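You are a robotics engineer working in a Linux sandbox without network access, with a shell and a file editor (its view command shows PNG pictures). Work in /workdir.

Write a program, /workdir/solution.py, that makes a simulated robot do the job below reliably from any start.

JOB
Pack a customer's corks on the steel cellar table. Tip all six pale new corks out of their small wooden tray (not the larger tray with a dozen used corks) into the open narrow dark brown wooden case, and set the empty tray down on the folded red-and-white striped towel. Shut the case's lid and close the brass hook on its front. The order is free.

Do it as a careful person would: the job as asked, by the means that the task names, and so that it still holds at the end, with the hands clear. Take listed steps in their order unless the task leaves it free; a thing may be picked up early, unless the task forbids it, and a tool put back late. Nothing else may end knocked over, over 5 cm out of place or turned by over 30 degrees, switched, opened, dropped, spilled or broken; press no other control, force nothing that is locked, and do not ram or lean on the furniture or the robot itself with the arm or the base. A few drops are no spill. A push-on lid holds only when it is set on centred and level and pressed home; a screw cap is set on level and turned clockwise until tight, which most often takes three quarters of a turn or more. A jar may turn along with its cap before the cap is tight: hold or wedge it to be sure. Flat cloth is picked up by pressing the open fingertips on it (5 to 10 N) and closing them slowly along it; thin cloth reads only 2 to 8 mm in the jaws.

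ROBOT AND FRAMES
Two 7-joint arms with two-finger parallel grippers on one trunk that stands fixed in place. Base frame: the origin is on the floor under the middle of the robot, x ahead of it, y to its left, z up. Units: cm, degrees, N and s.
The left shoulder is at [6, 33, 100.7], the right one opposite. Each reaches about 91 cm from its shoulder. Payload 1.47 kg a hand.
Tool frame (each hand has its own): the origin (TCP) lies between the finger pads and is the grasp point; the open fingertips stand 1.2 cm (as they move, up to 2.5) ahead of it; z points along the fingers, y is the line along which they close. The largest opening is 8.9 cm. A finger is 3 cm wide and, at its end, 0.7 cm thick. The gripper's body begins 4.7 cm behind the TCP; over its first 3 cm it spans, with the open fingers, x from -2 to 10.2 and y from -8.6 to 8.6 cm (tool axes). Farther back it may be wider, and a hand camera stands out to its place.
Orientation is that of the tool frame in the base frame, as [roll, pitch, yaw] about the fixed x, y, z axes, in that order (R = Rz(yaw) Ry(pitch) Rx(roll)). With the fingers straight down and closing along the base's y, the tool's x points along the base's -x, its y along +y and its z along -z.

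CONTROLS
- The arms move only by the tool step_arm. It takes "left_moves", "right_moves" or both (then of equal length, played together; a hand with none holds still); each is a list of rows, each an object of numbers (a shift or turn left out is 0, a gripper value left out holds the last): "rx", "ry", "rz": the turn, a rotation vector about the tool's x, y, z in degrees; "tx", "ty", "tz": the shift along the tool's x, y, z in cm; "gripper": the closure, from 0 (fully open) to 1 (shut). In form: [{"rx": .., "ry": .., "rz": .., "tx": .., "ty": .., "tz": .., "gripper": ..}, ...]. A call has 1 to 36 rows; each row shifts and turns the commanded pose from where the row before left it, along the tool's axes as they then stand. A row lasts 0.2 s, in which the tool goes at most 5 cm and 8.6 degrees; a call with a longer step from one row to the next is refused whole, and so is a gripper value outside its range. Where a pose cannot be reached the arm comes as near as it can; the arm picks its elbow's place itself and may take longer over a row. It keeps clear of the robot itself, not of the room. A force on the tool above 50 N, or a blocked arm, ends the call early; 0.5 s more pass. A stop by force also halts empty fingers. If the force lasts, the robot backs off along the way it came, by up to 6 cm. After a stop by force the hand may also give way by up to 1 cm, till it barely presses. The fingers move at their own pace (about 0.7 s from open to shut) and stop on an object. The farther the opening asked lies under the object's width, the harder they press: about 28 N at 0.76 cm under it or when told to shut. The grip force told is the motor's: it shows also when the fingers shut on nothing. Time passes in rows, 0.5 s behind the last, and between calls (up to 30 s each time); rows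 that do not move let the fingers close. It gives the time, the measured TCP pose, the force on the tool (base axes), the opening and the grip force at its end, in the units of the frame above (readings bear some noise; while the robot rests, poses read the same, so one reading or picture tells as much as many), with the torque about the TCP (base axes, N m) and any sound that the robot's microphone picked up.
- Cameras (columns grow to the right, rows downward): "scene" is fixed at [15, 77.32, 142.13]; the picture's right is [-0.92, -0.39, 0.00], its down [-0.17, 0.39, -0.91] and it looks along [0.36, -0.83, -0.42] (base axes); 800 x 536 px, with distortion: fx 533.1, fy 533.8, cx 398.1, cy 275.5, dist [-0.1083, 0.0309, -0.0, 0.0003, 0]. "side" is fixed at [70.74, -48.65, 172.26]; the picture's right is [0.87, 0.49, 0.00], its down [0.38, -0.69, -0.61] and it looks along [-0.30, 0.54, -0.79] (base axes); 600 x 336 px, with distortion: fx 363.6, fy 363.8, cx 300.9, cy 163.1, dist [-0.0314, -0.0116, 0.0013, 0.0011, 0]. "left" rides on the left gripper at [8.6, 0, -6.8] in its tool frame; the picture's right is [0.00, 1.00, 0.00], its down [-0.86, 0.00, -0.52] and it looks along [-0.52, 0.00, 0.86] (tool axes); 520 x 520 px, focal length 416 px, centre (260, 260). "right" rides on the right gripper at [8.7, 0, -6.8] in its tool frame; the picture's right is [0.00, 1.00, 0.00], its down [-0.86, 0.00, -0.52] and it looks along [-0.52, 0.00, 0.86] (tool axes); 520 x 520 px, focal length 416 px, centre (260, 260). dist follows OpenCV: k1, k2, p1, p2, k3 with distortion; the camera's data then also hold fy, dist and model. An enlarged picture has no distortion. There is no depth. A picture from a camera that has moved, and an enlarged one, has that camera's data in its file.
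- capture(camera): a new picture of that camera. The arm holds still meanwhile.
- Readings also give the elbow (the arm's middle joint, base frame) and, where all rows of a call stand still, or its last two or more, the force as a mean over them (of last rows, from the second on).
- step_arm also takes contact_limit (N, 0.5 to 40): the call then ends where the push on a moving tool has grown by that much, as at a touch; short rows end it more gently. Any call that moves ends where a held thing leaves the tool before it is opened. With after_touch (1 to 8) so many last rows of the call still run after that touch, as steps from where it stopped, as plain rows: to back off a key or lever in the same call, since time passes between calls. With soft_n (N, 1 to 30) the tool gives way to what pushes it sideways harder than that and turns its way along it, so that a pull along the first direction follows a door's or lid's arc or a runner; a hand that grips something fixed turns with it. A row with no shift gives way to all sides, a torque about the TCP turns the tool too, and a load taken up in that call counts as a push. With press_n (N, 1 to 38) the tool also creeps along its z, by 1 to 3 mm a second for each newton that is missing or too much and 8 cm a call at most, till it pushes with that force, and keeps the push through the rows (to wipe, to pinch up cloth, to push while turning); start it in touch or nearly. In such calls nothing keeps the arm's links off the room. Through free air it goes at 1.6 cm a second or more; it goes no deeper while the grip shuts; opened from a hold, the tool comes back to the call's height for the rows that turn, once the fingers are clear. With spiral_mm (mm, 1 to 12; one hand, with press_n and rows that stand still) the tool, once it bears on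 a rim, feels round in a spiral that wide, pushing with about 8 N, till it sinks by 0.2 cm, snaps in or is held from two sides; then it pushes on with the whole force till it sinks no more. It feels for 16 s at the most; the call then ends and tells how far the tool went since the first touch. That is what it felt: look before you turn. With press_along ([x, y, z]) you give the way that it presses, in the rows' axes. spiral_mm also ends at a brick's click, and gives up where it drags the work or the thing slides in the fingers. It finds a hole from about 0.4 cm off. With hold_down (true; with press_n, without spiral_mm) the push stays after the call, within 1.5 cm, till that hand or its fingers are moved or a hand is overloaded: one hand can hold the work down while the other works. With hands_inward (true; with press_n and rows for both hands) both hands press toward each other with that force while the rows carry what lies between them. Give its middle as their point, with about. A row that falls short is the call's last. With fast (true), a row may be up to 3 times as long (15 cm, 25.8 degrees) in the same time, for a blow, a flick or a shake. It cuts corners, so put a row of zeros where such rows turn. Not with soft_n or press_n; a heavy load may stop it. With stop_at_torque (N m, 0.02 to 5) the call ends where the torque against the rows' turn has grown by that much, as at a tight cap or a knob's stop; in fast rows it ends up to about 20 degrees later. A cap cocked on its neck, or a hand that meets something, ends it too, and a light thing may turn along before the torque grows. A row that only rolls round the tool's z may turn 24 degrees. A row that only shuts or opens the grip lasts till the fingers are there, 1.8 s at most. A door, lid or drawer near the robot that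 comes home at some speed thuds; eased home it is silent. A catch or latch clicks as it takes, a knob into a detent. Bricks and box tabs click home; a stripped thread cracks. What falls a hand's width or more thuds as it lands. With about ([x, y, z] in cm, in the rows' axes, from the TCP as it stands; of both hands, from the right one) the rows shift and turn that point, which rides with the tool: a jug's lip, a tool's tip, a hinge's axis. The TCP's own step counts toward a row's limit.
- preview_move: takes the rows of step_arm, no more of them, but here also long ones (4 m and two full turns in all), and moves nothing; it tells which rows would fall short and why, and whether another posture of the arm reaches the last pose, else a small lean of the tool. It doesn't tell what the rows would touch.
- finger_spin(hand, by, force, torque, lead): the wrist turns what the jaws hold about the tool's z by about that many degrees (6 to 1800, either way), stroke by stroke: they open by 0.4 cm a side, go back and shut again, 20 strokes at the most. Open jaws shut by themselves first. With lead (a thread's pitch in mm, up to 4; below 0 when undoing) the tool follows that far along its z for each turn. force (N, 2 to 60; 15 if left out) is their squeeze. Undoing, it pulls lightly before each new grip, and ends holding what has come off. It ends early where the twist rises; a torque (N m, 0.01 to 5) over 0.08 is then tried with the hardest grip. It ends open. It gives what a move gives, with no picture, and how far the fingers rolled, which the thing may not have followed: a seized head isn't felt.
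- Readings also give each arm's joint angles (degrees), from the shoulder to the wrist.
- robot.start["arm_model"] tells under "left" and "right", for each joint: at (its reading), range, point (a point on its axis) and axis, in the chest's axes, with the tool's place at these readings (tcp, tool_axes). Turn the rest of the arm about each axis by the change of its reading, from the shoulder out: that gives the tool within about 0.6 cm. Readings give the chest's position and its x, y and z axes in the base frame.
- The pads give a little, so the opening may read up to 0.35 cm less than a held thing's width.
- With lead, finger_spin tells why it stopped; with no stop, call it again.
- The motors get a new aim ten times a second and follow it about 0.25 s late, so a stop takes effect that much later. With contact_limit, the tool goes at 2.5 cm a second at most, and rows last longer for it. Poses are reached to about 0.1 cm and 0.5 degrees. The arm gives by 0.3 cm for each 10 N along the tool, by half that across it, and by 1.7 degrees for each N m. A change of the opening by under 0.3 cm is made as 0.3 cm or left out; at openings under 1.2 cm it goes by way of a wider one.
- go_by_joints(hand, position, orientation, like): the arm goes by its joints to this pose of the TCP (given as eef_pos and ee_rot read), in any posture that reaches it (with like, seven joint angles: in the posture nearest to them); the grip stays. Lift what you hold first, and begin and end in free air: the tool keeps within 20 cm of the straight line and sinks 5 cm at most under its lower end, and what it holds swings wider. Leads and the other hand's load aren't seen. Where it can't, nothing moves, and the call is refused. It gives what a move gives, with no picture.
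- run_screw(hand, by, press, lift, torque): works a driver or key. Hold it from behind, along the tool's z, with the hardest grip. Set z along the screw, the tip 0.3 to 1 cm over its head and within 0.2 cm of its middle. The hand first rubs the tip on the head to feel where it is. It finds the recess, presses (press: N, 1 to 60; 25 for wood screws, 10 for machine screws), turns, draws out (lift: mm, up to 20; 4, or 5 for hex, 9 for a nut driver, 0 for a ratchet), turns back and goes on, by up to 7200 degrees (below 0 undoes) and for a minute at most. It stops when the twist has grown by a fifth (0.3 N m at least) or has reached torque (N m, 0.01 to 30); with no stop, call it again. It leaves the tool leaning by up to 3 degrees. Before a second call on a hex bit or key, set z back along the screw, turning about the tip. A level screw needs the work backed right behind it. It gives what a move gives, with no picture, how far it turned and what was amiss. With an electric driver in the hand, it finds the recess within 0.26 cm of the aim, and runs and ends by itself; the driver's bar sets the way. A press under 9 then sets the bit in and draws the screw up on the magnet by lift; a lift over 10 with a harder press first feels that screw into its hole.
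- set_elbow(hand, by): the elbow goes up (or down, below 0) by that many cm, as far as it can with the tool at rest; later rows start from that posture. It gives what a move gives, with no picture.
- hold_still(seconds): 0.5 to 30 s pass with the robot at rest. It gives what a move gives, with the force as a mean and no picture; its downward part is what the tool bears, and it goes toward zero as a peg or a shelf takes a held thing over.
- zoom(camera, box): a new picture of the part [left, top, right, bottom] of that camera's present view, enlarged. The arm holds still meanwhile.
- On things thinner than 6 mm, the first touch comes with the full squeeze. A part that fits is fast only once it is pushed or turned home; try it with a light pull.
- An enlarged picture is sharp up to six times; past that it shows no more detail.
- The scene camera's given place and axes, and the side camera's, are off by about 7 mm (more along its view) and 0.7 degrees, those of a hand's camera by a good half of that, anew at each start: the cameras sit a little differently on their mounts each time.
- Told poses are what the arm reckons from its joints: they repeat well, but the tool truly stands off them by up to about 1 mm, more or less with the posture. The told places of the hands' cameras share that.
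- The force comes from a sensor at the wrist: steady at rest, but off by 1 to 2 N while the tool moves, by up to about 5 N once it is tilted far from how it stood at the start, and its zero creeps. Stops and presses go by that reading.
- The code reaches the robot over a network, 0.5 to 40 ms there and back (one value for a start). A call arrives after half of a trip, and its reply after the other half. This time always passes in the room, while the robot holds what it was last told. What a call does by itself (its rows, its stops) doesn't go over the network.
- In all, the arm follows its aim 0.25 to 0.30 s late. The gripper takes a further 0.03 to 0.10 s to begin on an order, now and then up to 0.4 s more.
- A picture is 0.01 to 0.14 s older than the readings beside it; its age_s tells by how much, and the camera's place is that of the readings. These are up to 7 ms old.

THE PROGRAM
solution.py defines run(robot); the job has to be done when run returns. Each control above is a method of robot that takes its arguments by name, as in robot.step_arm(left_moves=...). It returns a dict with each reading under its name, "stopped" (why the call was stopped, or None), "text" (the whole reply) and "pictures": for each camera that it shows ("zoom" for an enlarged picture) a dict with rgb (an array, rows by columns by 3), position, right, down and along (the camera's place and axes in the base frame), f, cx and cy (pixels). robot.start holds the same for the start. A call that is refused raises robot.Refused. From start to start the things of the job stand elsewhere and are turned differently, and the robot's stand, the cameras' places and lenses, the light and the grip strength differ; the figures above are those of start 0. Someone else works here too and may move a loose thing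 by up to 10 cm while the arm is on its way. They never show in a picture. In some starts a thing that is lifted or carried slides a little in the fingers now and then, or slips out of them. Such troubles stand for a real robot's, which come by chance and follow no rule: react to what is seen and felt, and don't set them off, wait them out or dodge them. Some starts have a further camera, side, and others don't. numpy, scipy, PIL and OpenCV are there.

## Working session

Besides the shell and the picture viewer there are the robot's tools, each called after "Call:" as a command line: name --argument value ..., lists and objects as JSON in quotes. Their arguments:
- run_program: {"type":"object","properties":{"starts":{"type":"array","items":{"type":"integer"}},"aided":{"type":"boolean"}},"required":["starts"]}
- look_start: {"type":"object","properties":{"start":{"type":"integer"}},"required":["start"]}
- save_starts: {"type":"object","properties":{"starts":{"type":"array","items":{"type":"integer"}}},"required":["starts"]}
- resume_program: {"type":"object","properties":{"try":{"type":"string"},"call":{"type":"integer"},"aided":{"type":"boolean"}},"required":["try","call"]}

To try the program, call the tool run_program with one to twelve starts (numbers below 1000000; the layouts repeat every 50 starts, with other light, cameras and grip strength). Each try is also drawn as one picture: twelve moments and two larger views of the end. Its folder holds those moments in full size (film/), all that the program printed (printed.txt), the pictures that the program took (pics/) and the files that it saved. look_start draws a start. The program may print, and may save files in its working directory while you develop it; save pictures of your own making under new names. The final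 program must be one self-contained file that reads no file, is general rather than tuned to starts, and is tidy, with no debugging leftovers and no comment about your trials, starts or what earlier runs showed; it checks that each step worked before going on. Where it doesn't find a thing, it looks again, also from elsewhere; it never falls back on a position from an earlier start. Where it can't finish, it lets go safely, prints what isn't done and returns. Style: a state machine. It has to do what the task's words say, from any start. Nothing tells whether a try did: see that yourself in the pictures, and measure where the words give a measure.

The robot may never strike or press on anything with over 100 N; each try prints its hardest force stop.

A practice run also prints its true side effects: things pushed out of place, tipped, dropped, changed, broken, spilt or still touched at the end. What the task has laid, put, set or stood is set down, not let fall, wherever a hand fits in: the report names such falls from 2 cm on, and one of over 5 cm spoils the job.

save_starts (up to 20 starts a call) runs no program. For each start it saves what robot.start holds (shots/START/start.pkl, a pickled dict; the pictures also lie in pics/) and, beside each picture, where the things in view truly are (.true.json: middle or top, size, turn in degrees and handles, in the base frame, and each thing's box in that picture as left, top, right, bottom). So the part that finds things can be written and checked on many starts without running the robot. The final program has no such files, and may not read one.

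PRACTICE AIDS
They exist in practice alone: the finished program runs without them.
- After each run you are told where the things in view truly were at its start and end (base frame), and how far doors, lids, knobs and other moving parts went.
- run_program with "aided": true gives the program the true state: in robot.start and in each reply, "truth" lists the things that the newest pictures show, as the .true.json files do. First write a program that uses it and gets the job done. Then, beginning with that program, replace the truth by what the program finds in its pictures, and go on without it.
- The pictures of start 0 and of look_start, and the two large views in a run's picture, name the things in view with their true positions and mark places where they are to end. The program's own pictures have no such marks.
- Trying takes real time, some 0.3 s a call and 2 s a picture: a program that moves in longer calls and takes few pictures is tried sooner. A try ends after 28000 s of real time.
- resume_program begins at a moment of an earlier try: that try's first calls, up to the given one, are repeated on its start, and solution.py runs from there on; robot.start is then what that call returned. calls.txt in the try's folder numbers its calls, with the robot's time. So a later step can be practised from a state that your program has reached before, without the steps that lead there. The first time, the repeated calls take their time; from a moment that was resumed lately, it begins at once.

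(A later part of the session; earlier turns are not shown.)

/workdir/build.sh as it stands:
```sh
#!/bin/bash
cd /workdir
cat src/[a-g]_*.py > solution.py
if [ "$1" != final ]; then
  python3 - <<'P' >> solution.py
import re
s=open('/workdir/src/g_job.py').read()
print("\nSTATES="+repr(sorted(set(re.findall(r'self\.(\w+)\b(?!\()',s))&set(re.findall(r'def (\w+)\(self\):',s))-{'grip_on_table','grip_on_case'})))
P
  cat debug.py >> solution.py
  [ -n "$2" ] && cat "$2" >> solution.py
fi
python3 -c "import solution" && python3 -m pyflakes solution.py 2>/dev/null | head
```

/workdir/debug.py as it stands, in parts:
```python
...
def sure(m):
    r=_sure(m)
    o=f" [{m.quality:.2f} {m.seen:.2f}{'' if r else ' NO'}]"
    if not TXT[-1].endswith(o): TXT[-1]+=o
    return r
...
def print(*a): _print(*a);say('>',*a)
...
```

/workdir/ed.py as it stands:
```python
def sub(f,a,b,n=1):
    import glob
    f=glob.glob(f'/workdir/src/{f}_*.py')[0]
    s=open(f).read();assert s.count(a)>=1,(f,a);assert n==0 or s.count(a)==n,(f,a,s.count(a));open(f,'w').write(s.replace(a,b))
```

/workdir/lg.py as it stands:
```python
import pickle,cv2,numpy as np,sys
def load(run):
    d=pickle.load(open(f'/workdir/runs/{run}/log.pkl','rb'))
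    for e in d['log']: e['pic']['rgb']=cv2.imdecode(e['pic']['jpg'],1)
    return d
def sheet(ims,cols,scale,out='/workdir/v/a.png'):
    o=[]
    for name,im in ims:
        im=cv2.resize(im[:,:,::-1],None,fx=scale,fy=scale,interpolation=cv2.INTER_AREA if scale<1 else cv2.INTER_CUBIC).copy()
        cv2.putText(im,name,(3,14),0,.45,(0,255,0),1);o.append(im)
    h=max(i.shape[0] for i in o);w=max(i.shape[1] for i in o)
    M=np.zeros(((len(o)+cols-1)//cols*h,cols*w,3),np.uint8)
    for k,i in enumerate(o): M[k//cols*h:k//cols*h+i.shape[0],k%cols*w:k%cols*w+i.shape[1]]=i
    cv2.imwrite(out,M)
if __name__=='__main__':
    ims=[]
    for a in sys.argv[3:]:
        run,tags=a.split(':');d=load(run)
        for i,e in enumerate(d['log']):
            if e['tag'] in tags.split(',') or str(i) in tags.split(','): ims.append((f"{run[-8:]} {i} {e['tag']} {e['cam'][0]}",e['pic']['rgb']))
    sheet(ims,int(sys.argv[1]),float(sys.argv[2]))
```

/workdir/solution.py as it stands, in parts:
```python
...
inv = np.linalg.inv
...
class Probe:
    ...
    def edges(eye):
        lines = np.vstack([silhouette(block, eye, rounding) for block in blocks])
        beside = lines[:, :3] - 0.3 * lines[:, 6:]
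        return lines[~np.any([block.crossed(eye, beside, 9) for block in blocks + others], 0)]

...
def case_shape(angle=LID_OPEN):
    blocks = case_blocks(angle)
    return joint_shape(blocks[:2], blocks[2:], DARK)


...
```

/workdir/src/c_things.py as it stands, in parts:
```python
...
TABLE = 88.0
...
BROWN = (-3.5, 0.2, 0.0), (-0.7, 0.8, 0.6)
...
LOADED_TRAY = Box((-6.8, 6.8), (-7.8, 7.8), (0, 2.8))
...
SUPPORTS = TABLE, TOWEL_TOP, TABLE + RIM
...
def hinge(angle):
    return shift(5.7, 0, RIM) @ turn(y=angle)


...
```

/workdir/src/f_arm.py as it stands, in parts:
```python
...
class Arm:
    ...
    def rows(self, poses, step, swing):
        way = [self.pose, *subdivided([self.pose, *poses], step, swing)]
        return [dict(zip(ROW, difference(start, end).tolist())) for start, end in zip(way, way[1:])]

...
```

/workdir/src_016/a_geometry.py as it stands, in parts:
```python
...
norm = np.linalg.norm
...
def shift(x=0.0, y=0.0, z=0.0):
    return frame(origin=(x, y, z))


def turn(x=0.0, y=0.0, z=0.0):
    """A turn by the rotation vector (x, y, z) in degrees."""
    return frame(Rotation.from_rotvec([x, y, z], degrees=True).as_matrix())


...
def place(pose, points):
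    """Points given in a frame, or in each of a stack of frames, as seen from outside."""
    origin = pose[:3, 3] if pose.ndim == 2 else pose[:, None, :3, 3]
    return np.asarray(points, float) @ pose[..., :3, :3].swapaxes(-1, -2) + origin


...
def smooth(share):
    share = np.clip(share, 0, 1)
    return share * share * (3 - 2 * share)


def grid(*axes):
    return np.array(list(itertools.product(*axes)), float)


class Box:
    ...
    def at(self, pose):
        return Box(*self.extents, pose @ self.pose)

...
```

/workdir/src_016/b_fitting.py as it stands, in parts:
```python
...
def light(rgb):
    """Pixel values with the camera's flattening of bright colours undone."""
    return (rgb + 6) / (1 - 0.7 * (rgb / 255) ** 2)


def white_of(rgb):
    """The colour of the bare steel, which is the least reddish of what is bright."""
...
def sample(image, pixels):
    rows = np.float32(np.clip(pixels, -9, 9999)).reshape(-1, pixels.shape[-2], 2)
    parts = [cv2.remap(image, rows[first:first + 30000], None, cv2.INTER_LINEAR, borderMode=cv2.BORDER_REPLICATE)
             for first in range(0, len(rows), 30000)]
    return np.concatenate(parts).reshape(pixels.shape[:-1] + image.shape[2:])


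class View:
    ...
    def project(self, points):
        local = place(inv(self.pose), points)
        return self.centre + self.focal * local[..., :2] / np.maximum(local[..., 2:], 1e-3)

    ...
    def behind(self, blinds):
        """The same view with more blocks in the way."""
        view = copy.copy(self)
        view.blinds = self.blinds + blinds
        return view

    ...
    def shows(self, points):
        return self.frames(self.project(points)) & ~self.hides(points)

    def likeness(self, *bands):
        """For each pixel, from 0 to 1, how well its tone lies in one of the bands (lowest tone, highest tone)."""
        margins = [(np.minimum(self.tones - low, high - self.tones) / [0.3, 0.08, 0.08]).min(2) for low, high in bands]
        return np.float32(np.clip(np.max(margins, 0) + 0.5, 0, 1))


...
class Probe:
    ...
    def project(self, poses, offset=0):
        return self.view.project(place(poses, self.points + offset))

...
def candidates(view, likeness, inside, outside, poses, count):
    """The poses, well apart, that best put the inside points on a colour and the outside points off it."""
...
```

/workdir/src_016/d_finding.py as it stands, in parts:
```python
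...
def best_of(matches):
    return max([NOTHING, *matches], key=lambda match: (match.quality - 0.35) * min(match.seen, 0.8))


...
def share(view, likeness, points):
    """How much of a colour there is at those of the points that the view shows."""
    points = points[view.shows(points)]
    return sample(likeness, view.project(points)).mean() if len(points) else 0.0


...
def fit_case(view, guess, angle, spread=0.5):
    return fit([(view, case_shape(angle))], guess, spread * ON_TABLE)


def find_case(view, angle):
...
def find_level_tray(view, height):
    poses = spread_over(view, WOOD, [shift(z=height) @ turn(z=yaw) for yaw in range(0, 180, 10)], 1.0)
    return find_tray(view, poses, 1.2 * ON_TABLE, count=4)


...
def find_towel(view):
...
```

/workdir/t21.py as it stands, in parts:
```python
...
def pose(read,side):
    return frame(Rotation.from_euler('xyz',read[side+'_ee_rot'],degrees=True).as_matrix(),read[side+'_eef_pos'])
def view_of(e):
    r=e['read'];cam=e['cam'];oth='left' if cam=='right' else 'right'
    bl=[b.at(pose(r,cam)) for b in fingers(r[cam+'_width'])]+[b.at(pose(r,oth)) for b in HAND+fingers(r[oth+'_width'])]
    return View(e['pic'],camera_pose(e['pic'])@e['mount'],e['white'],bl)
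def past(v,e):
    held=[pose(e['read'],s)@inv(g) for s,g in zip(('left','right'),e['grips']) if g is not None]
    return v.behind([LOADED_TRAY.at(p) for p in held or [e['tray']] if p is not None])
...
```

```bash
cd /workdir && cat > t22.py <<'E'
from t21 import *
from lg import sheet
ims=[]
for run,i in (('014_start17',8),('018_start75',10),('018_start75',18),('015_start26',16)):
    e=load(run)['log'][i];v=past(view_of(e),e)
    t=[t for t in e['truth'] if t['name']=='presentation case'];T=shift(*t[0]['centre'][:2],TABLE)@turn(z=t[0]['yaw']+90)
    lid = place(hinge(105), grid((-10, -6, -2), (-11, -4, 4, 11), [0.8]))
    P=place(T,np.vstack([grid((-4.5, 0, 4.5), (-11.3, -6, 6, 11.3), (1, 6.5)), lid]));P=P[v.shows(P)]
    print(run,i,e['white'],np.round(np.percentile(sample(np.float32(v.tones),v.project(P)),[10,50,90],axis=0),2).tolist())
    ims+=[(run,e['pic']['rgb']),('',np.uint8(np.dstack([v.likeness(BROWN)*255]*3)))]
sheet(ims,4,.6)
E
python3 t22.py
```

```text
014_start17 8 [241.91986 213.39882 180.25978] [[-2.89, -0.04, -0.15], [-2.18, 0.06, -0.02], [-1.27, 0.15, 0.1]]
018_start75 10 [175.33795 160.31976 150.39442] [[-3.08, 0.18, 0.04], [-2.06, 0.33, 0.2], [-1.44, 0.45, 0.3]]
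018_start75 18 [181.0886  168.53696 159.52243] [[-3.42, 0.03, -0.04], [-1.81, 0.3, 0.14], [-1.25, 0.42, 0.36]]
015_start26 16 [168.07735 157.82858 139.57555] [[-3.1, 0.14, -0.01], [-1.71, 0.39, 0.25], [-1.33, 0.51, 0.37]]
```

View /workdir/v/a.png

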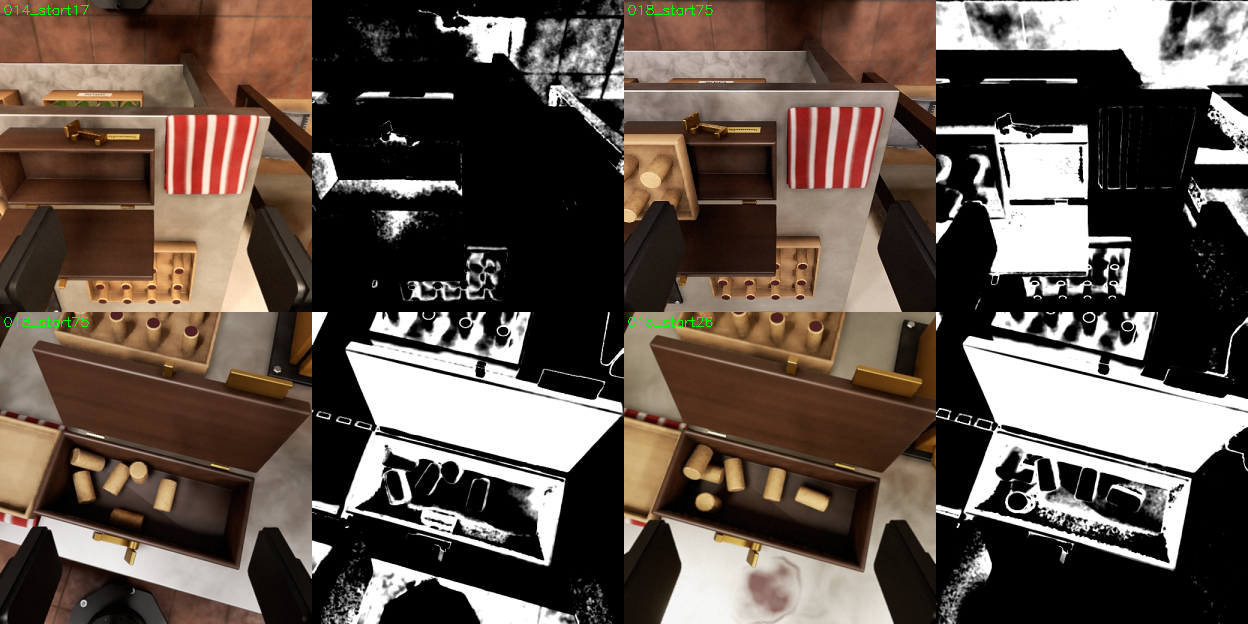

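```bash
cd /workdir && cat > t23.py <<'E'
from t21 import *
def white2(rgb):
    pixels = cv2.GaussianBlur(np.float32(rgb), (0, 0), 1.5).reshape(-1, 3)
    pixels = pixels[pixels.mean(1) >= min(70, np.median(pixels.mean(1)))]
    redness = light(pixels[:, 0]) / light(pixels[:, 2])
    low, high = np.percentile(redness, [3, 25])
    return np.median(pixels[(redness >= low) & (redness <= high)], 0)+2
runs=[os.path.basename(os.path.dirname(d)) for d in sorted(glob.glob('runs/01[2-8]_*/log.pkl'))]
seen=set();rows=[]
for run in runs[::-1]:
    k=run.split('start')[1]
    if k in seen: continue
    seen.add(k);L=load(run)['log']
    for cam in('right','left'):
        cal=[e for e in L if e['cam']==cam and e['tag']=='calibrate'][-1];e=[e for e in L if e['cam']==cam and e['tag']=='survey']
        if not e: continue
        e=dict(e[0]);t=[t for t in e['truth'] if t['name']=='presentation case']
        if not t: continue
        T=shift(*t[0]['centre'][:2],TABLE)@turn(z=t[0]['yaw']+90);o=[]
        for w in(white_of(cal['pic']['rgb']),white2(cal['pic']['rgb'])):
            e['white']=w;v=view_of(e)
            lid = place(hinge(105), grid((-10, -6, -2), (-11, -4, 4, 11), [0.8]))
            P=place(T,np.vstack([grid((-4.5, 0, 4.5), (-11.3, -6, 6, 11.3), (1, 6.5)), lid]));P=P[v.shows(P)]
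            if len(P)<5: break
            o+=[*w,*np.median(sample(np.float32(v.tones),v.project(P)),axis=0),sample(v.likeness(BROWN),v.project(P)).mean()]
        else: rows.append((run,cam[0],o))
rows.sort(key=lambda r:r[2][6])
for r in rows[:10]: print(r[0],r[1],np.round(r[2],2).tolist())
A=np.array([r[2] for r in rows]);print(len(A));np.set_printoptions(precision=2,suppress=True,linewidth=200);print(np.percentile(A,[0,5,50,95,100],axis=0));print(A.std(0))
E
python3 t23.py
```

```text
014_start17 l [241.9199981689453, 213.39999389648438, 180.25999450683594, -2.109999895095825, 0.11999999731779099, 0.03999999910593033, 0.03999999910593033, 197.0, 168.77999877929688, 138.44000244140625, -1.559999942779541, 0.23999999463558197, 0.12999999523162842, 0.5899999737739563]
015_start26 l [193.10000610351562, 176.52000427246094, 151.5800018310547, -1.7799999713897705, 0.23999999463558197, 0.11999999731779099, 0.7099999785423279, 184.9199981689453, 167.6300048828125, 143.27000427246094, -1.690000057220459, 0.23999999463558197, 0.12999999523162842, 0.699999988079071]
015_start3 l [185.3800048828125, 166.7899932861328, 146.64999389648438, -1.6200000047683716, 0.25, 0.12999999523162842, 0.7099999785423279, 172.24000549316406, 153.86000061035156, 135.5399932861328, -1.4800000190734863, 0.25999999046325684, 0.15000000596046448, 0.7400000095367432]
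018_start64 r [190.16000366210938, 175.94000244140625, 154.92999267578125, -1.5199999809265137, 0.28999999165534973, 0.15000000596046448, 0.7300000190734863, 169.13999938964844, 156.9600067138672, 135.9600067138672, -1.2999999523162842, 0.3199999928474426, 0.1599999964237213, 0.7599999904632568]
018_start12 r [136.10000610351562, 129.14999389648438, 117.08999633789062, -1.399999976158142, 0.30000001192092896, 0.1899999976158142, 0.7300000190734863, 135.5800018310547, 128.77999877929688, 117.1500015258789, -1.399999976158142, 0.30000001192092896, 0.20000000298023224, 0.7300000190734863]
014_start4 l [174.22999572753906, 140.07000732421875, 112.7699966430664, -1.8200000524520874, 0.28999999165534973, 0.1599999964237213, 0.7400000095367432, 158.05999755859375, 124.22000122070312, 98.41000366210938, -1.649999976158142, 0.30000001192092896, 0.17000000178813934, 0.7599999904632568]
017_start11 r [176.6699981689453, 151.8699951171875, 131.3300018310547, -1.4500000476837158, 0.30000001192092896, 0.20999999344348907, 0.7699999809265137, 156.0500030517578, 133.0, 113.83000183105469, -1.2400000095367432, 0.33000001311302185, 0.2199999988079071, 0.800000011920929]
014_start4 r [154.8000030517578, 140.25999450683594, 124.05999755859375, -1.2300000190734863, 0.33000001311302185, 0.18000000715255737, 0.7699999809265137, 154.52999877929688, 140.1699981689453, 124.3499984741211, -1.2300000190734863, 0.33000001311302185, 0.18000000715255737, 0.7699999809265137]
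018_start64 l [179.19000244140625, 160.38999938964844, 139.11000061035156, -1.5, 0.23999999463558197, 0.12999999523162842, 0.7799999713897705, 172.55999755859375, 154.14999389648438, 133.1999969482422, -1.4299999475479126, 0.25, 0.12999999523162842, 0.8100000023841858]
018_start75 r [181.08999633789062, 168.5399932861328, 159.52000427246094, -1.4700000286102295, 0.3199999928474426, 0.1899999976158142, 0.7900000214576721, 170.32000732421875, 158.38999938964844, 149.00999450683594, -1.350000023841858, 0.33000001311302185, 0.1899999976158142, 0.800000011920929]
66
[[134.67 125.13 108.8   -2.11   0.12   0.04   0.04 130.73 121.09  98.41  -1.92   0.24   0.13   0.59]
 [138.57 130.25 114.23  -1.91   0.25   0.12   0.73 136.8  124.49 108.42  -1.73   0.26   0.14   0.74]
 [164.19 154.65 140.21  -1.47   0.34   0.2    0.88 158.34 150.12 133.38  -1.4    0.34   0.2    0.89]
 [199.09 186.33 175.71  -1.16   0.4    0.25   0.97 184.92 172.39 155.66  -1.12   0.39   0.25   0.97]
 [241.92 213.4  188.64  -1.09   0.43   0.29   1.   201.03 194.06 188.    -0.97   0.43   0.29   1.  ]]
[21.43 18.99 17.83  0.21  0.05  0.04  0.12 16.48 15.66 16.21  0.18  0.04  0.03  0.08]
```

```bash
cd /workdir && python3 - <<'E'
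from ed import sub
sub('a','''    pixels = cv2.GaussianBlur(np.float32(rgb), (0, 0), 1.5).reshape(-1, 3) + 2
    pixels = pixels[pixels.mean(1) >= min(70, np.median(pixels.mean(1)))]
    redness = pixels[:, 0] / pixels[:, 2]
''','''    pixels = cv2.GaussianBlur(np.float32(rgb), (0, 0), 1.5).reshape(-1, 3)
    pixels = pixels[pixels.mean(1) >= min(70, np.median(pixels.mean(1)))]
    redness = light(pixels[:, 0]) / light(pixels[:, 2])
''')
sub('c','BROWN = (-3.5, 0.2, 0.0), (-0.7, 0.8, 0.6)','BROWN = (-3.5, 0.16, 0.0), (-0.65, 0.75, 0.6)')
sub('g','''        known = [] if self.case is None else [fit_case(view, self.case, self.lid)]
        found = find_case(view, self.lid)
        match = best_of([*known, found] if found.seen > 0.3 else known)
        if sure(match):
            self.case = match.pose
        return sure(match)
''','''        options = [(fit_case(view, self.case, lid), lid) for lid in self.lids if self.case is not None]
        if not any(sure(match) and match.quality > 0.6 for match, _ in options):
            options += [(match, lid) for lid in self.lids if (match := find_case(view, lid)).seen > 0.3]
        options = [(match, lid) for match, lid in options if sure(match)]
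        if options:
            match, self.lid = max(options, key=lambda option: option[0].quality)
            self.case = match.pose
        return bool(options)
''')
E
python3 --version; ./build.sh final; cat > t24.py <<'E'
from t21 import *
def job(run):
    L=load(run)['log'];out=[]
    for cam in('right','left'):
        cal=[e for e in L if e['cam']==cam and e['tag']=='calibrate'][-1];e=[e for e in L if e['cam']==cam and e['tag']=='survey']
        if not e: continue
        e=dict(e[0]);e['white']=white_of(cal['pic']['rgb']);v=view_of(e);tr={t['name']:t for t in e['truth']}
        def d(m,n):
            if m.pose is None: return (0,0,99)
            return (round(float(m.quality),2),round(float(m.seen),2),round(float(norm(m.pose[:2,3]-tr[n]['centre'][:2])),1) if n in tr else 98)
        tray=best_of(find_level_tray(v,h) for h in SUPPORTS)
        if sure(tray): v=v.behind([LOADED_TRAY.at(tray.pose)])
        out.append((run[1:],cam[0],d(tray,'cork tray'),d(find_case(v,105),'presentation case'),d(find_towel(v),'folded tea towel')))
    return out
if __name__=='__main__':
    runs={d.split('start')[1]:os.path.basename(os.path.dirname(d)) for d in sorted(glob.glob(f'runs/{sys.argv[1]}_*/log.pkl'))}
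    R=sum(Pool(2).map(job,list(runs.values())),[])
    for cam in 'rl':
      for k,n in((2,'tray'),(3,'case'),(4,'towel')):
        S=[r for r in R if r[1]==cam];good=[r for r in S if r[k][2]<1.5 and r[k][0]>.42 and r[k][1]>.15]
        print(cam,n,len(good),'/',len(S),'q',np.percentile([r[k][0] for r in good] or [0],[0,10,50]).round(2),'WRONG',[(r[0],r[k]) for r in S if r[k][2]>=1.5 and r[k][0]>.33 and r[k][1]>.15],'miss',[(r[0],r[k]) for r in S if r not in good][:6] if len(good)>len(S)/2 else '')
E
time python3 t24.py '01[2-8]'
```

```text
Python 3.13.15
r tray 33 / 33 q [0.48 0.6  0.68] WRONG [] miss []
r case 31 / 33 q [0.58 0.61 0.68] WRONG [('16_start7', (0.39, 0.53, 16.4))] miss [('16_start7', (0.39, 0.53, 16.4)), ('15_start23', (0, 0, 99))]
r towel 0 / 33 q [0. 0. 0.] WRONG [] miss 
l tray 0 / 33 q [0. 0. 0.] WRONG [('17_start13', (0.35, 1.0, 49.9))] miss 
l case 27 / 33 q [0.51 0.62 0.7 ] WRONG [('15_start28', (0.54, 0.32, 45.8)), ('14_start8', (0.39, 0.4, 31.5))] miss [('14_start17', (0, 0, 99)), ('15_start28', (0.54, 0.32, 45.8)), ('14_start8', (0.39, 0.4, 31.5)), ('15_start21', (0, 0, 99)), ('15_start24', (0, 0, 99)), ('18_start77', (0, 0, 99))]
l towel 33 / 33 q [0.62 0.65 0.7 ] WRONG [] miss []Traceback (most recent call last):
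  File "<stdin>", line 2, in <module>
  File "/workdir/ed.py", line 4, in sub
    s=open(f).read();assert s.count(a)>=1,(f,a);assert n==0 or s.count(a)==n,(f,a,s.count(a));open(f,'w').write(s.replace(a,b))
                            ^^^^^^^^^^^^^
AssertionError: ('/workdir/src/a_geometry.py', '    pixels = cv2.GaussianBlur(np.float32(rgb), (0, 0), 1.5).reshape(-1, 3) + 2\n    pixels = pixels[pixels.mean(1) >= min(70, np.median(pixels.mean(1)))]\n    redness = pixels[:, 0] / pixels[:, 2]\n')

real	3m41.413s
user	6m38.096s
sys	0m7.459s
```

```bash
cd /workdir && python3 - <<'E'
from ed import sub
sub('b','''    pixels = cv2.GaussianBlur(np.float32(rgb), (0, 0), 1.5).reshape(-1, 3) + 2
    pixels = pixels[pixels.mean(1) >= min(70, np.median(pixels.mean(1)))]
    redness = pixels[:, 0] / pixels[:, 2]
''','''    pixels = cv2.GaussianBlur(np.float32(rgb), (0, 0), 1.5).reshape(-1, 3)
    pixels = pixels[pixels.mean(1) >= min(70, np.median(pixels.mean(1)))]
    redness = light(pixels[:, 0]) / light(pixels[:, 2])
''')
sub('c','BROWN = (-3.5, 0.2, 0.0), (-0.7, 0.8, 0.6)','BROWN = (-3.5, 0.16, 0.0), (-0.65, 0.75, 0.6)')
E
./build.sh final; cat > t25.py <<'E'
from t21 import *
from lg import sheet
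import solution as S
ims=[]
def draw(v,im,P,col):
    ed=case_shape(105).edges(place(inv(P),v.eye))
    for p in v.project(place(P,ed[:,:3])): cv2.circle(im,tuple(np.int32(np.clip(p,-99,999))),1,col,-1)
for run,cam in (('016_start7','right'),('015_start23','right'),('015_start28','left'),('015_start21','left'),('018_start77','left'),('014_start8','left')):
    L=load(run)['log'];cal=[e for e in L if e['cam']==cam and e['tag']=='calibrate'][-1];e=dict([e for e in L if e['cam']==cam and e['tag']=='survey'][0]);e['white']=white_of(cal['pic']['rgb']);v=view_of(e)
    G=[];c=S.candidates
    def cc(*a,**k): G.extend(c(*a,**k));return G
    S.candidates=cc;m=find_case(v,105);S.candidates=c
    im=np.uint8(np.dstack([v.likeness(BROWN)*160]*3)).copy()
    for g,col in zip(G,((255,0,0),(0,255,0),(0,160,255),(255,255,0))): draw(v,im,g,col)
    print(run,cam,len(G),m[1:]);ims+=[(run,e['pic']['rgb']),('',im)]
sheet(ims,4,.6)
E
python3 t25.py
```

```text
016_start7 right 4 (0, 0)
015_start23 right 4 (np.float64(0.6928444226451641), 0.49056603773584906)
015_start28 left 4 (np.float64(0.5442378741026347), 0.3167420814479638)
015_start21 left 4 (0, 0)
018_start77 left 4 (0, 0)
014_start8 left 4 (np.float64(0.6701769413317711), 0.4435483870967742)
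```

View /workdir/v/a.png

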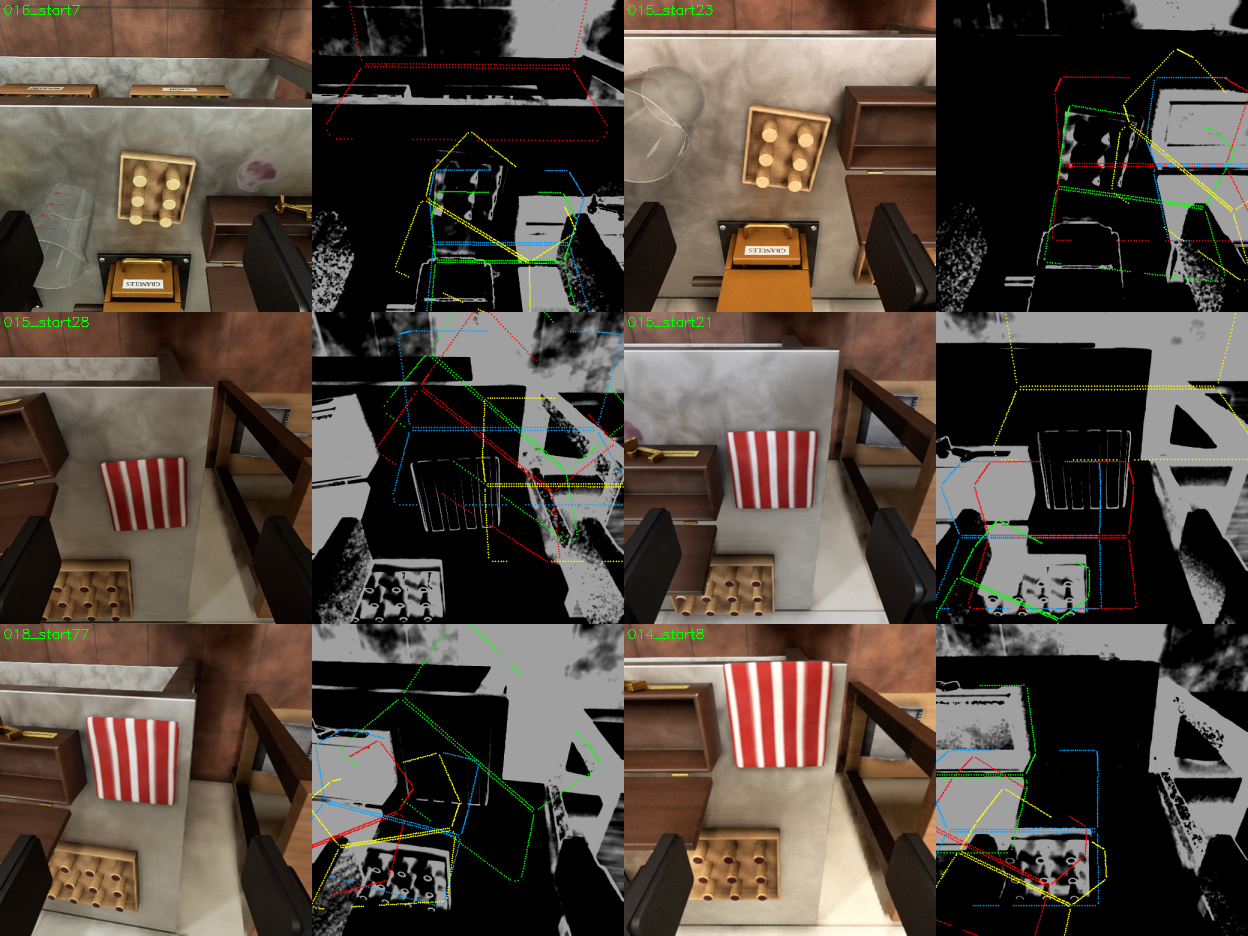

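```bash
cd /workdir && grep -n -B6 -A3 "fell short" runs/018_start12/debug.txt | grep -v "^--" | cut -c1-120 | head -90; awk '$2>706 && $2<735' runs/018_start12/calls.txt; tail -8 runs/018_start12/calls.txt; python3 - <<'E'
from lg import load
import numpy as np
L=load('018_start12')['log']
for i in (4,25,93,94,96,282):
    r=L[i]['read'];print(i,L[i]['tag'],r['right_eef_pos'],r['right_ee_rot'],r['right_joint angles'],r['right_elbow'])
E
```

```text
153-    r 689.8 [-1.4, -0.6, 1.5] 6.01  stopped in row 16 (right hand): the force on the tool changed by as mu
154-  #91 r
155-  #92 l [0.54 1.00] [0.58 1.00] [0.54 1.00] [0.00 0.00 NO]
156-  !! fetch [-1.7, -24.6, 1.2]
157-  #93 r [0.62 1.00]
158-    r 709.4 [-0.3, 0.0, -0.2] 6.01  stopped in row 17 (right hand): the force on the tool changed by as mu
159:  !! Setback('the right arm fell short of its aim')
160:> gather: the right arm fell short of its aim
161-recover 714.3
162-    r 725.1 [-0.5, 0.2, -0.4] 4.39  stopped in row 12 (right hand): the force on the tool changed by as mu
163-survey 728.4
167-  #96 r [0.52 0.97] case[0.1, -0.4, 0.1] corks 2
168-gather 739.2
169-  #97 r
170-  #98 l [0.54 1.00] [0.61 1.00] [0.70 1.00] [0.05 1.00 NO] [0.06 1.00 NO] [0.59 1.00]
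171-  !! fetch [2.0, -25.7, 1.2]
172-  #99 r [0.57 1.00]
173:  !! Setback('the right arm fell short of its aim')
174:> gather: the right arm fell short of its aim
175-recover 769.1
176-    r 778.5 [-0.8, 0.2, 0.2] 2.29  stopped in row 5 (right hand): the force on the tool changed by as muc
177-survey 781.5
181-  #102 r [0.53 0.98] case[0.2, -0.4, 0.0] corks 2
182-gather 792.3
183-  #103 r
184-  #104 l [0.63 1.00] [0.60 1.00] [0.09 1.00 NO] [0.31 0.53 NO] [0.18 1.00 NO] [0.52 1.00]
185-  !! fetch [2.6, -21.6, 1.2]
186-  #105 r [0.69 1.00]
187:  !! Setback('the right arm fell short of its aim')
188:> gather: the right arm fell short of its aim
189-recover 817.5
190-    r 826.9 [-0.5, 0.1, 0.1] 2.37  stopped in row 5 (right hand): the force on the tool changed by as muc
191-survey 829.8
334-  #212 l [0.55 1.00] [0.42 0.66 NO] [0.00 0.00 NO]
335-  !! fetch [-8.0, -9.1, 1.2]
336-  #213 r [0.76 1.00]
337-  #214 r
338-  #215 l [0.56 1.00] [0.43 0.66] [0.00 0.00 NO]
339-  !! fetch [-6.4, -5.1, 1.2]
340:  !! Setback('the right arm fell short of its aim')
341:> gather: the right arm fell short of its aim
342-recover 1133.6
343-survey 1133.6
344-  #216 r
435-  !! Setback('the right arm was stopped: stopped in row 4 (right hand): the held thing left the tool; the commanded 
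436-> shut: the right arm was stopped: stopped in row 4 (right hand): the held thing left the tool; the commanded pose i
437-recover 1337.6
438-survey 1339.7
439-  #282 r  case MOVED [0.6, 0.0, 0.0] yaw 2 tilt 0
440-  #283 l [0.40 0.41 NO] case FAIL [0.00 0.00 NO] case FAIL
441:  !! Setback('the right arm fell short of its aim')
442:> survey: the right arm fell short of its aim
443-recover 1349.4
444-> Not done: tip the corks into the case
445-> Done: set the tray down on the towel
292 709.4 s step_arm
293 711.1 s step_arm
294 714.3 s step_arm
295 722.1 s step_arm
296 725.1 s step_arm
297 726.1 s step_arm
298 728.4 s step_arm
299 730.6 s step_arm
300 732.4 s step_arm
301 732.4 s capture
302 732.5 s capture
694 1336.2 s step_arm
695 1337.6 s step_arm
696 1339.7 s step_arm
697 1343.7 s step_arm
698 1345.5 s step_arm
699 1345.5 s capture
700 1345.6 s capture
701 1349.4 s step_arm
4 survey [42.06, -23.97, 119.97] [169.9, 0.0, -179.7] [33.4, -18.4, -19.7, 96.7, 3.7, 98.1, -165.2] [3.19, -37.0, 130.1]
25 gather [41.95, -24.02, 120.09] [170.1, 0.2, -179.9] [33.0, -18.6, -19.2, 96.7, 3.5, 98.2, -164.9] [3.11, -37.0, 130.1]
93 gather [61.72, -21.87, 106.96] [179.6, 0.0, -179.9] [142.1, -50.1, -88.4, 72.4, -51.5, 102.2, -140.8] [26.92, -42.6, 119.59]
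94 survey [41.96, -24.04, 119.96] [170.2, 0.1, -180.0] [112.4, -55.9, -46.2, 93.4, -38.9, 114.5, -123.4] [18.0, -52.12, 120.11]
96 count [58.6, 0.09, 114.08] [-179.6, -44.9, 15.5] [98.4, -0.9, -63.2, 107.8, -27.0, 32.1, 37.0] [10.42, -30.49, 130.0]
282 survey [42.09, -23.97, 119.98] [170.1, -0.1, 179.9] [169.1, 17.4, -166.3, 96.1, 14.2, 100.2, -175.1] [2.39, -31.0, 130.23]
```

```bash
cd /workdir && cat > t26.py <<'E'
import pickle,glob,sys,numpy as np
s=pickle.load(open('shots/1/start.pkl','rb'))
R={h:np.array([j['range'] for j in (s['arm_model'][h]['joints'] if 'joints' in s['arm_model'][h] else s['arm_model'][h])]) for h in('left','right')}
print(R['left'].tolist(),R['right'].tolist())
D={}
for f in sorted(glob.glob(f'runs/{sys.argv[1]}_*/log.pkl')):
    L=pickle.load(open(f,'rb'))['log']
    if len(L)>30: continue
    for e in L:
        for h in R: D.setdefault((e['tag'],h[0]),[]).append(e['read'][h+'_joint angles'])
for k,v in D.items():
    v=np.array(v);r=R['left' if k[1]=='l' else 'right'];print(k,' '.join(f"{a:.0f}..{b:.0f}" for a,b in zip(v.min(0),v.max(0))),'| margin',np.minimum(v.min(0)-r[:,0],r[:,1]-v.max(0)).round().min())
E
python3 t26.py '01[5-8]'
```

```text
Traceback (most recent call last):
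  File "/workdir/t26.py", line 3, in <module>
    R={h:np.array([j['range'] for j in (s['arm_model'][h]['joints'] if 'joints' in s['arm_model'][h] else s['arm_model'][h])]) for h in('left','right')}
                   ~^^^^^^^^^
TypeError: string indices must be integers, not 'str'
```

```bash
cd /workdir && python3 - <<'E'
import pickle
s=pickle.load(open('shots/1/start.pkl','rb'));print(str(s['arm_model']['right'])[:900])
E
cat kin.py | head -40
```

```text
{'at': [72.4, -22.54, -29.05, 88.87, -11.49, 110.72, -138.92], 'range': [[-175.0, 175.0], [-116.0, 118.0], [-175.0, 175.0], [-3.0, 181.0], [-175.0, 175.0], [-95.0, 178.0], [-175.0, 175.0]], 'point': [[6.0, -33.0, 0.0], [6.0, -33.0, 0.0], [2.6, -43.71, 27.06], [6.32, -40.44, 28.82], [29.44, -22.28, 48.02], [29.44, -22.28, 48.02], [35.16, -17.29, 38.32]], 'axis': [[0.0, 0.0, 1.0], [-0.9532, 0.3024, 0.0], [-0.1159, -0.3654, 0.9236], [-0.6977, 0.6918, 0.1861], [0.7046, 0.6155, 0.3532], [-0.6578, 0.7532, -0.0003], [-0.0003, -0.0006, -1.0]], 'slides': [False, False, False, False, False, False, False], 'tcp': [35.16, -17.3, 23.34], 'tool_axes': [[-1.0, -0.0009, 0.0003], [-0.0009, 1.0, -0.0006], [-0.0003, -0.0006, -1.0]]}
import numpy as np,pickle
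from base import *
class Arm:
    def __init__(s,start,h):
        m=start['arm_model'][h]; s.h=h
        A=np.array(start['chest axes']).T; c=np.array(start['chest position'])
        s.q0=np.array(m['at']); s.lo,s.hi=np.array(m['range']).T
        s.pt=np.array(m['point'])@A.T+c; s.ax=np.array(m['axis'])@A.T
        s.ax/=np.linalg.norm(s.ax,axis=1)[:,None]
        s.tcp=A@m['tcp']+c; s.R=Rot.from_matrix(A@np.array(m['tool_axes']).T).as_matrix()
    def fk(s,q):
        Rs=Rot.from_rotvec(s.ax*np.radians(q-s.q0)[:,None]).as_matrix()
        R=np.eye(3);t=np.zeros(3);P=[];A=[]
        for i in range(7):
            P.append(R@s.pt[i]+t);A.append(R@s.ax[i])
            t=t+R@(s.pt[i]-Rs[i]@s.pt[i]);R=R@Rs[i]
        return R@s.tcp+t,R@s.R,np.array(P),np.array(A)
    def ik(s,p,R,q,it=60):
        q=np.array(q,float)
        for _ in range(it):
            c,Q,P,A=s.fk(q)
            e=np.r_[p-c,20*Rot.from_matrix(R@Q.T).as_rotvec()]
            if np.linalg.norm(e)<0.02:break
            J=np.vstack([np.cross(A,c-P).T,20*A.T])
            dq=np.degrees(J.T@np.linalg.solve(J@J.T+1.0*np.eye(6),e))
            q=np.clip(q+dq*min(1,20/np.abs(dq).max()),s.lo+2,s.hi-2)
        return q,np.linalg.norm(e)
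S0=pickle.load(open('shots/0/start.pkl','rb'))
L=Arm(S0,'left');Rr=Arm(S0,'right')
if __name__=='__main__':
    np.set_printoptions(precision=1,suppress=True,linewidth=150)
    for a in (L,Rr):
        p,R,P,A=a.fk(np.zeros(7)); print(p,R,P,A,sep='\n')
    print(Rr.fk(np.array([-52.7, -46.6, 50.9, 120.5, 38.9, 68.1, -11.3]))[:3])
    exec(open('explore.py').read())
    p,R=look([0,-1,-0.001],[45,-12,123],36)
    rng=np.random.default_rng(0)
    for k in range(25):
        q,e=L.ik(p,R,rng.uniform(L.lo,L.hi)*0.6)
        if e<0.1: print(q,L.fk(q)[2][3])
```

```bash
cd /workdir && sed -i "s/^R=.*/R={h:np.array(s['arm_model'][h]['range']) for h in('left','right')}/" t26.py && python3 t26.py '01[5-8]'
```

```text
[[-175.0, 175.0], [-116.0, 118.0], [-175.0, 175.0], [-3.0, 181.0], [-175.0, 175.0], [-95.0, 178.0], [-175.0, 175.0]] [[-175.0, 175.0], [-116.0, 118.0], [-175.0, 175.0], [-3.0, 181.0], [-175.0, 175.0], [-95.0, 178.0], [-175.0, 175.0]]
('calibrate', 'l') 28..61 -22..-9 -34..4 70..97 -6..5 98..123 -166..-138 | margin 9.0
('calibrate', 'r') 33..82 -37..-12 -46..2 70..97 -18..2 98..126 -163..-134 | margin 12.0
('survey', 'l') 16..61 -22..41 -35..-1 18..118 -6..86 78..124 -174..-31 | margin 1.0
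('survey', 'r') 29..169 -29..8 -114..-7 42..97 -32..2 98..122 -163..-133 | margin 6.0
('pick', 'l') 26..61 -22..27 -26..11 42..98 -8..12 101..112 -165..-120 | margin 10.0
('pick', 'r') 26..64 -35..29 -74..-14 85..153 -15..30 52..84 -118..-60 | margin 28.0
('carry', 'l') 26..61 -22..27 -26..11 42..98 -8..12 101..112 -165..-120 | margin 10.0
('carry', 'r') 18..130 -24..46 -106..-4 43..133 -23..12 56..93 -175..-58 | margin -0.0
('steady', 'l') 32..58 -13..8 -19..11 68..91 -4..1 101..104 -157..-120 | margin 18.0
('steady', 'r') 32..143 -26..34 -108..-19 45..112 -24..12 74..101 -172..-149 | margin 3.0
('take', 'l') 8..54 -21..26 -36..7 83..144 57..96 32..80 -120..-100 | margin 38.0
('take', 'r') 18..130 -25..43 -107..-3 52..124 -25..12 65..86 -171..-150 | margin 4.0
('pour', 'l') 13..57 -33..28 -36..10 91..154 62..101 28..72 -121..-93 | margin 27.0
('pour', 'r') 22..135 -54..41 -145..-2 108..147 -15..62 30..63 -65..5 | margin 30.0
('set_down', 'l') -12..39 -19..61 -72..-12 39..126 44..81 80..117 -133..-108 | margin 42.0
('set_down', 'r') 22..134 -54..41 -145..-2 108..147 -13..62 30..63 -65..5 | margin 30.0
('count', 'l') -12..39 -19..33 -72..-15 68..126 44..65 81..117 -130..-112 | margin 45.0
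('count', 'r') 5..127 -39..52 -122..29 93..142 -31..63 26..49 -31..46 | margin 39.0
('shut', 'l') -12..137 -46..33 -72..-15 50..126 -50..65 81..126 -148..-112 | margin 27.0
('shut', 'r') 15..155 -32..31 -107..13 60..122 -60..31 46..70 -93..-27 | margin 20.0
('hook', 'l') -12..137 -46..33 -72..-15 50..126 -50..65 81..126 -148..-112 | margin 27.0
('hook', 'r') -25..144 -55..69 -120..72 104..166 -67..69 9..66 -2..104 | margin 15.0
('gather', 'l') 25..137 -46..-18 -72..-14 50..97 -50..6 98..126 -167..-146 | margin 8.0
('gather', 'r') 38..136 -46..-19 -72..-23 51..97 -51..2 98..126 -163..-146 | margin 12.0
```

```bash
cd /workdir && python3 - <<'E'
import pickle,glob,json,numpy as np
for f in sorted(glob.glob('runs/01[4-8]_*/log.pkl')):
    L=pickle.load(open(f,'rb'))['log']
    e=[e for e in L[:30] if e['tag'] in('take',)]
    if not e: continue
    e=e[0];c=[t for x in L for t in x['truth'] if t['name']=='presentation case'][0]
    mn=min((x['read']['right_joint angles'][6],x['tag']) for x in L[:30] if x['tag'] in('carry','steady','take'))
    if mn[0]<-164: print(f[5:17],c['centre'][:2],c['yaw']+90,mn,e['read']['right_joint angles'],e['read']['right_ee_rot'])
o=[]
for k in range(30):
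    T={}
    for f in glob.glob(f'shots/{k}/pics/*.true.json'):
        j=json.load(open(f));j=j if isinstance(j,list) else j.get('things',j)
        T.update({t['name']:t for t in j})
    if 'presentation case' in T: c=T['presentation case'];o.append((k,round(c['centre'][0]),round(c['centre'][1]),round(c['yaw']+90),round(T['cork tray']['yaw']%180+90)%180-90 if 'cork tray' in T else None))
print(o)
E
```

```text
014_start4/l [63.4, -7.0] 0.0 (-170.5, 'steady') [23.5, 20.1, -13.4, 88.2, 4.5, 72.4, -170.3] [-179.7, -0.1, 179.8]
015_start13/ [70.3, -2.0] 0.0 (-166.0, 'steady') [21.9, 25.7, -7.0, 82.0, -0.3, 60.9, -163.6] [179.9, 12.0, 179.6]
015_start16/ [64.0, -0.2] 0.0 (-167.7, 'take') [36.2, 25.3, -23.1, 82.3, 10.0, 74.5, -167.7] [180.0, 0.0, -179.8]
015_start21/ [57.9, -7.0] 0.0 (-168.9, 'take') [36.5, 8.9, -24.4, 103.9, 4.0, 67.8, -168.9] [179.9, 0.2, 179.7]
015_start26/ [66.6, -2.0] 0.0 (-170.6, 'take') [33.2, 29.8, -24.0, 75.8, 12.3, 76.4, -170.6] [179.6, 0.4, 179.9]
015_start28/ [50.8, -12.2] 10.0 (-175.1, 'carry') [90.9, -11.6, -77.6, 115.7, -12.2, 67.5, -171.0] [179.9, -0.2, -170.7]
016_start22/ [56.6, -2.0] 0.0 (-167.5, 'take') [61.5, 11.9, -46.2, 103.3, 9.4, 68.5, -167.5] [179.8, 0.1, 180.0]
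016_start27/ [54.0, -7.0] 0.0 (-167.2, 'take') [70.4, 3.0, -56.7, 111.7, 2.8, 66.6, -167.2] [179.9, 0.1, 179.9]
017_start10/ [62.2, -2.0] 0.0 (-174.8, 'carry') [0.1, 27.9, 22.0, 78.4, -10.5, 75.5, -157.3] [-180.0, 0.3, 179.7]
017_start13/ [70.3, -2.0] 0.0 (-166.8, 'take') [18.2, 41.3, -5.6, 54.4, 3.9, 85.9, -166.8] [-179.9, -1.4, -179.6]
018_start77/ [54.0, -7.0] 0.0 (-165.7, 'take') [38.7, 0.4, -24.1, 113.3, 0.5, 66.1, -165.7] [179.7, 0.2, -179.9]
[(0, 55, 3, 0, 6), (1, 53, -2, 0, -6), (2, 53, -2, 0, -78), (3, 59, -8, 0, 7), (4, 63, -7, 0, -90), (5, 59, -2, 0, -11), (6, 52, -2, 0, 86), (7, 71, 3, 0, -6), (8, 45, -7, 0, -2), (9, 64, -7, 0, 0), (10, 62, -2, 0, 0), (11, 51, -2, 0, 0), (12, 64, 3, 0, 0), (13, 70, -2, 0, -4), (14, 63, 3, 0, 1), (15, 53, -2, 0, 0), (16, 64, 0, 0, -89), (17, 45, 3, 0, -72), (18, 46, -2, 0, 0), (19, 46, -2, 0, 0), (20, 55, 3, 0, 0), (21, 58, -7, 0, 11), (22, 57, -2, 0, 0), (23, 50, 3, 0, -9), (24, 51, -7, 0, -89), (25, 53, -2, 0, 0), (26, 67, -2, 0, 0), (27, 54, -7, 0, 0), (28, 51, -12, 10, 0), (29, 66, 3, 0, 10)]
```

```bash
cd /workdir && python3 - <<'E'
from ed import sub
# finding: colour check on the case
sub('d','''    guesses = candidates(view, view.likeness(BROWN), inside, around[:, :3] - 1.5 * around[:, 6:], poses, count=4)
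    return best_of(fit_case(view, guess, angle, 1.5) for guess in guesses)
''','''    brown = view.likeness(BROWN)
    guesses = candidates(view, 1.25 * brown - 0.25, inside, around[:, :3] - 1.5 * around[:, 6:], poses, count=6)
    matches = [fit_case(view, guess, angle, 1.5) for guess in guesses]
    return best_of(discounted(match, share(view, brown, place(match.pose, inside)) / 0.75) for match in matches)
''')
sub('d','''def ring(half_x''','''def discounted(match, support):
    """A match marked down where other evidence, from 0 to 1, does not support it."""
    return match._replace(quality=match.quality * smooth(support))


def ring(half_x''')
sub('d','''    return match._replace(quality=0 if stained else match.quality * smooth(contrast / 0.5))''','''    return discounted(match, 0 if stained else contrast / 0.5)''')
sub('d','''    return match._replace(quality=match.quality * smooth(pale / 0.9) * smooth(on_steel / 0.4) * smooth(match.seen / 0.9))''','''    return discounted(match, min(pale / 0.9, on_steel / 0.4, match.seen / 0.9))''')
sub('d','''    lid = place(hinge(angle), grid(''','''    lid = place(hinge(angle), grid(''')
E
./build.sh final; sed -i 's/^        tray=best_of.*/        tray=best_of(find_level_tray(v,h) for h in SUPPORTS[:1])/' t24.py; time python3 t24.py '01[2-8]'
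```

```text
r tray 33 / 33 q [0.48 0.6  0.68] WRONG [] miss []
r case 33 / 33 q [0.58 0.62 0.69] WRONG [] miss []
r towel 0 / 33 q [0. 0. 0.] WRONG [] miss 
l tray 0 / 33 q [0. 0. 0.] WRONG [('17_start13', (0.35, 1.0, 49.9))] miss 
l case 31 / 33 q [0.6  0.63 0.7 ] WRONG [('15_start28', (0.58, 0.29, 38.1)), ('18_start77', (0.37, 0.54, 45.2))] miss [('15_start28', (0.58, 0.29, 38.1)), ('18_start77', (0.37, 0.54, 45.2))]
l towel 33 / 33 q [0.63 0.65 0.7 ] WRONG [] miss []
real	2m2.348s
user	3m39.063s
sys	0m4.176s
```

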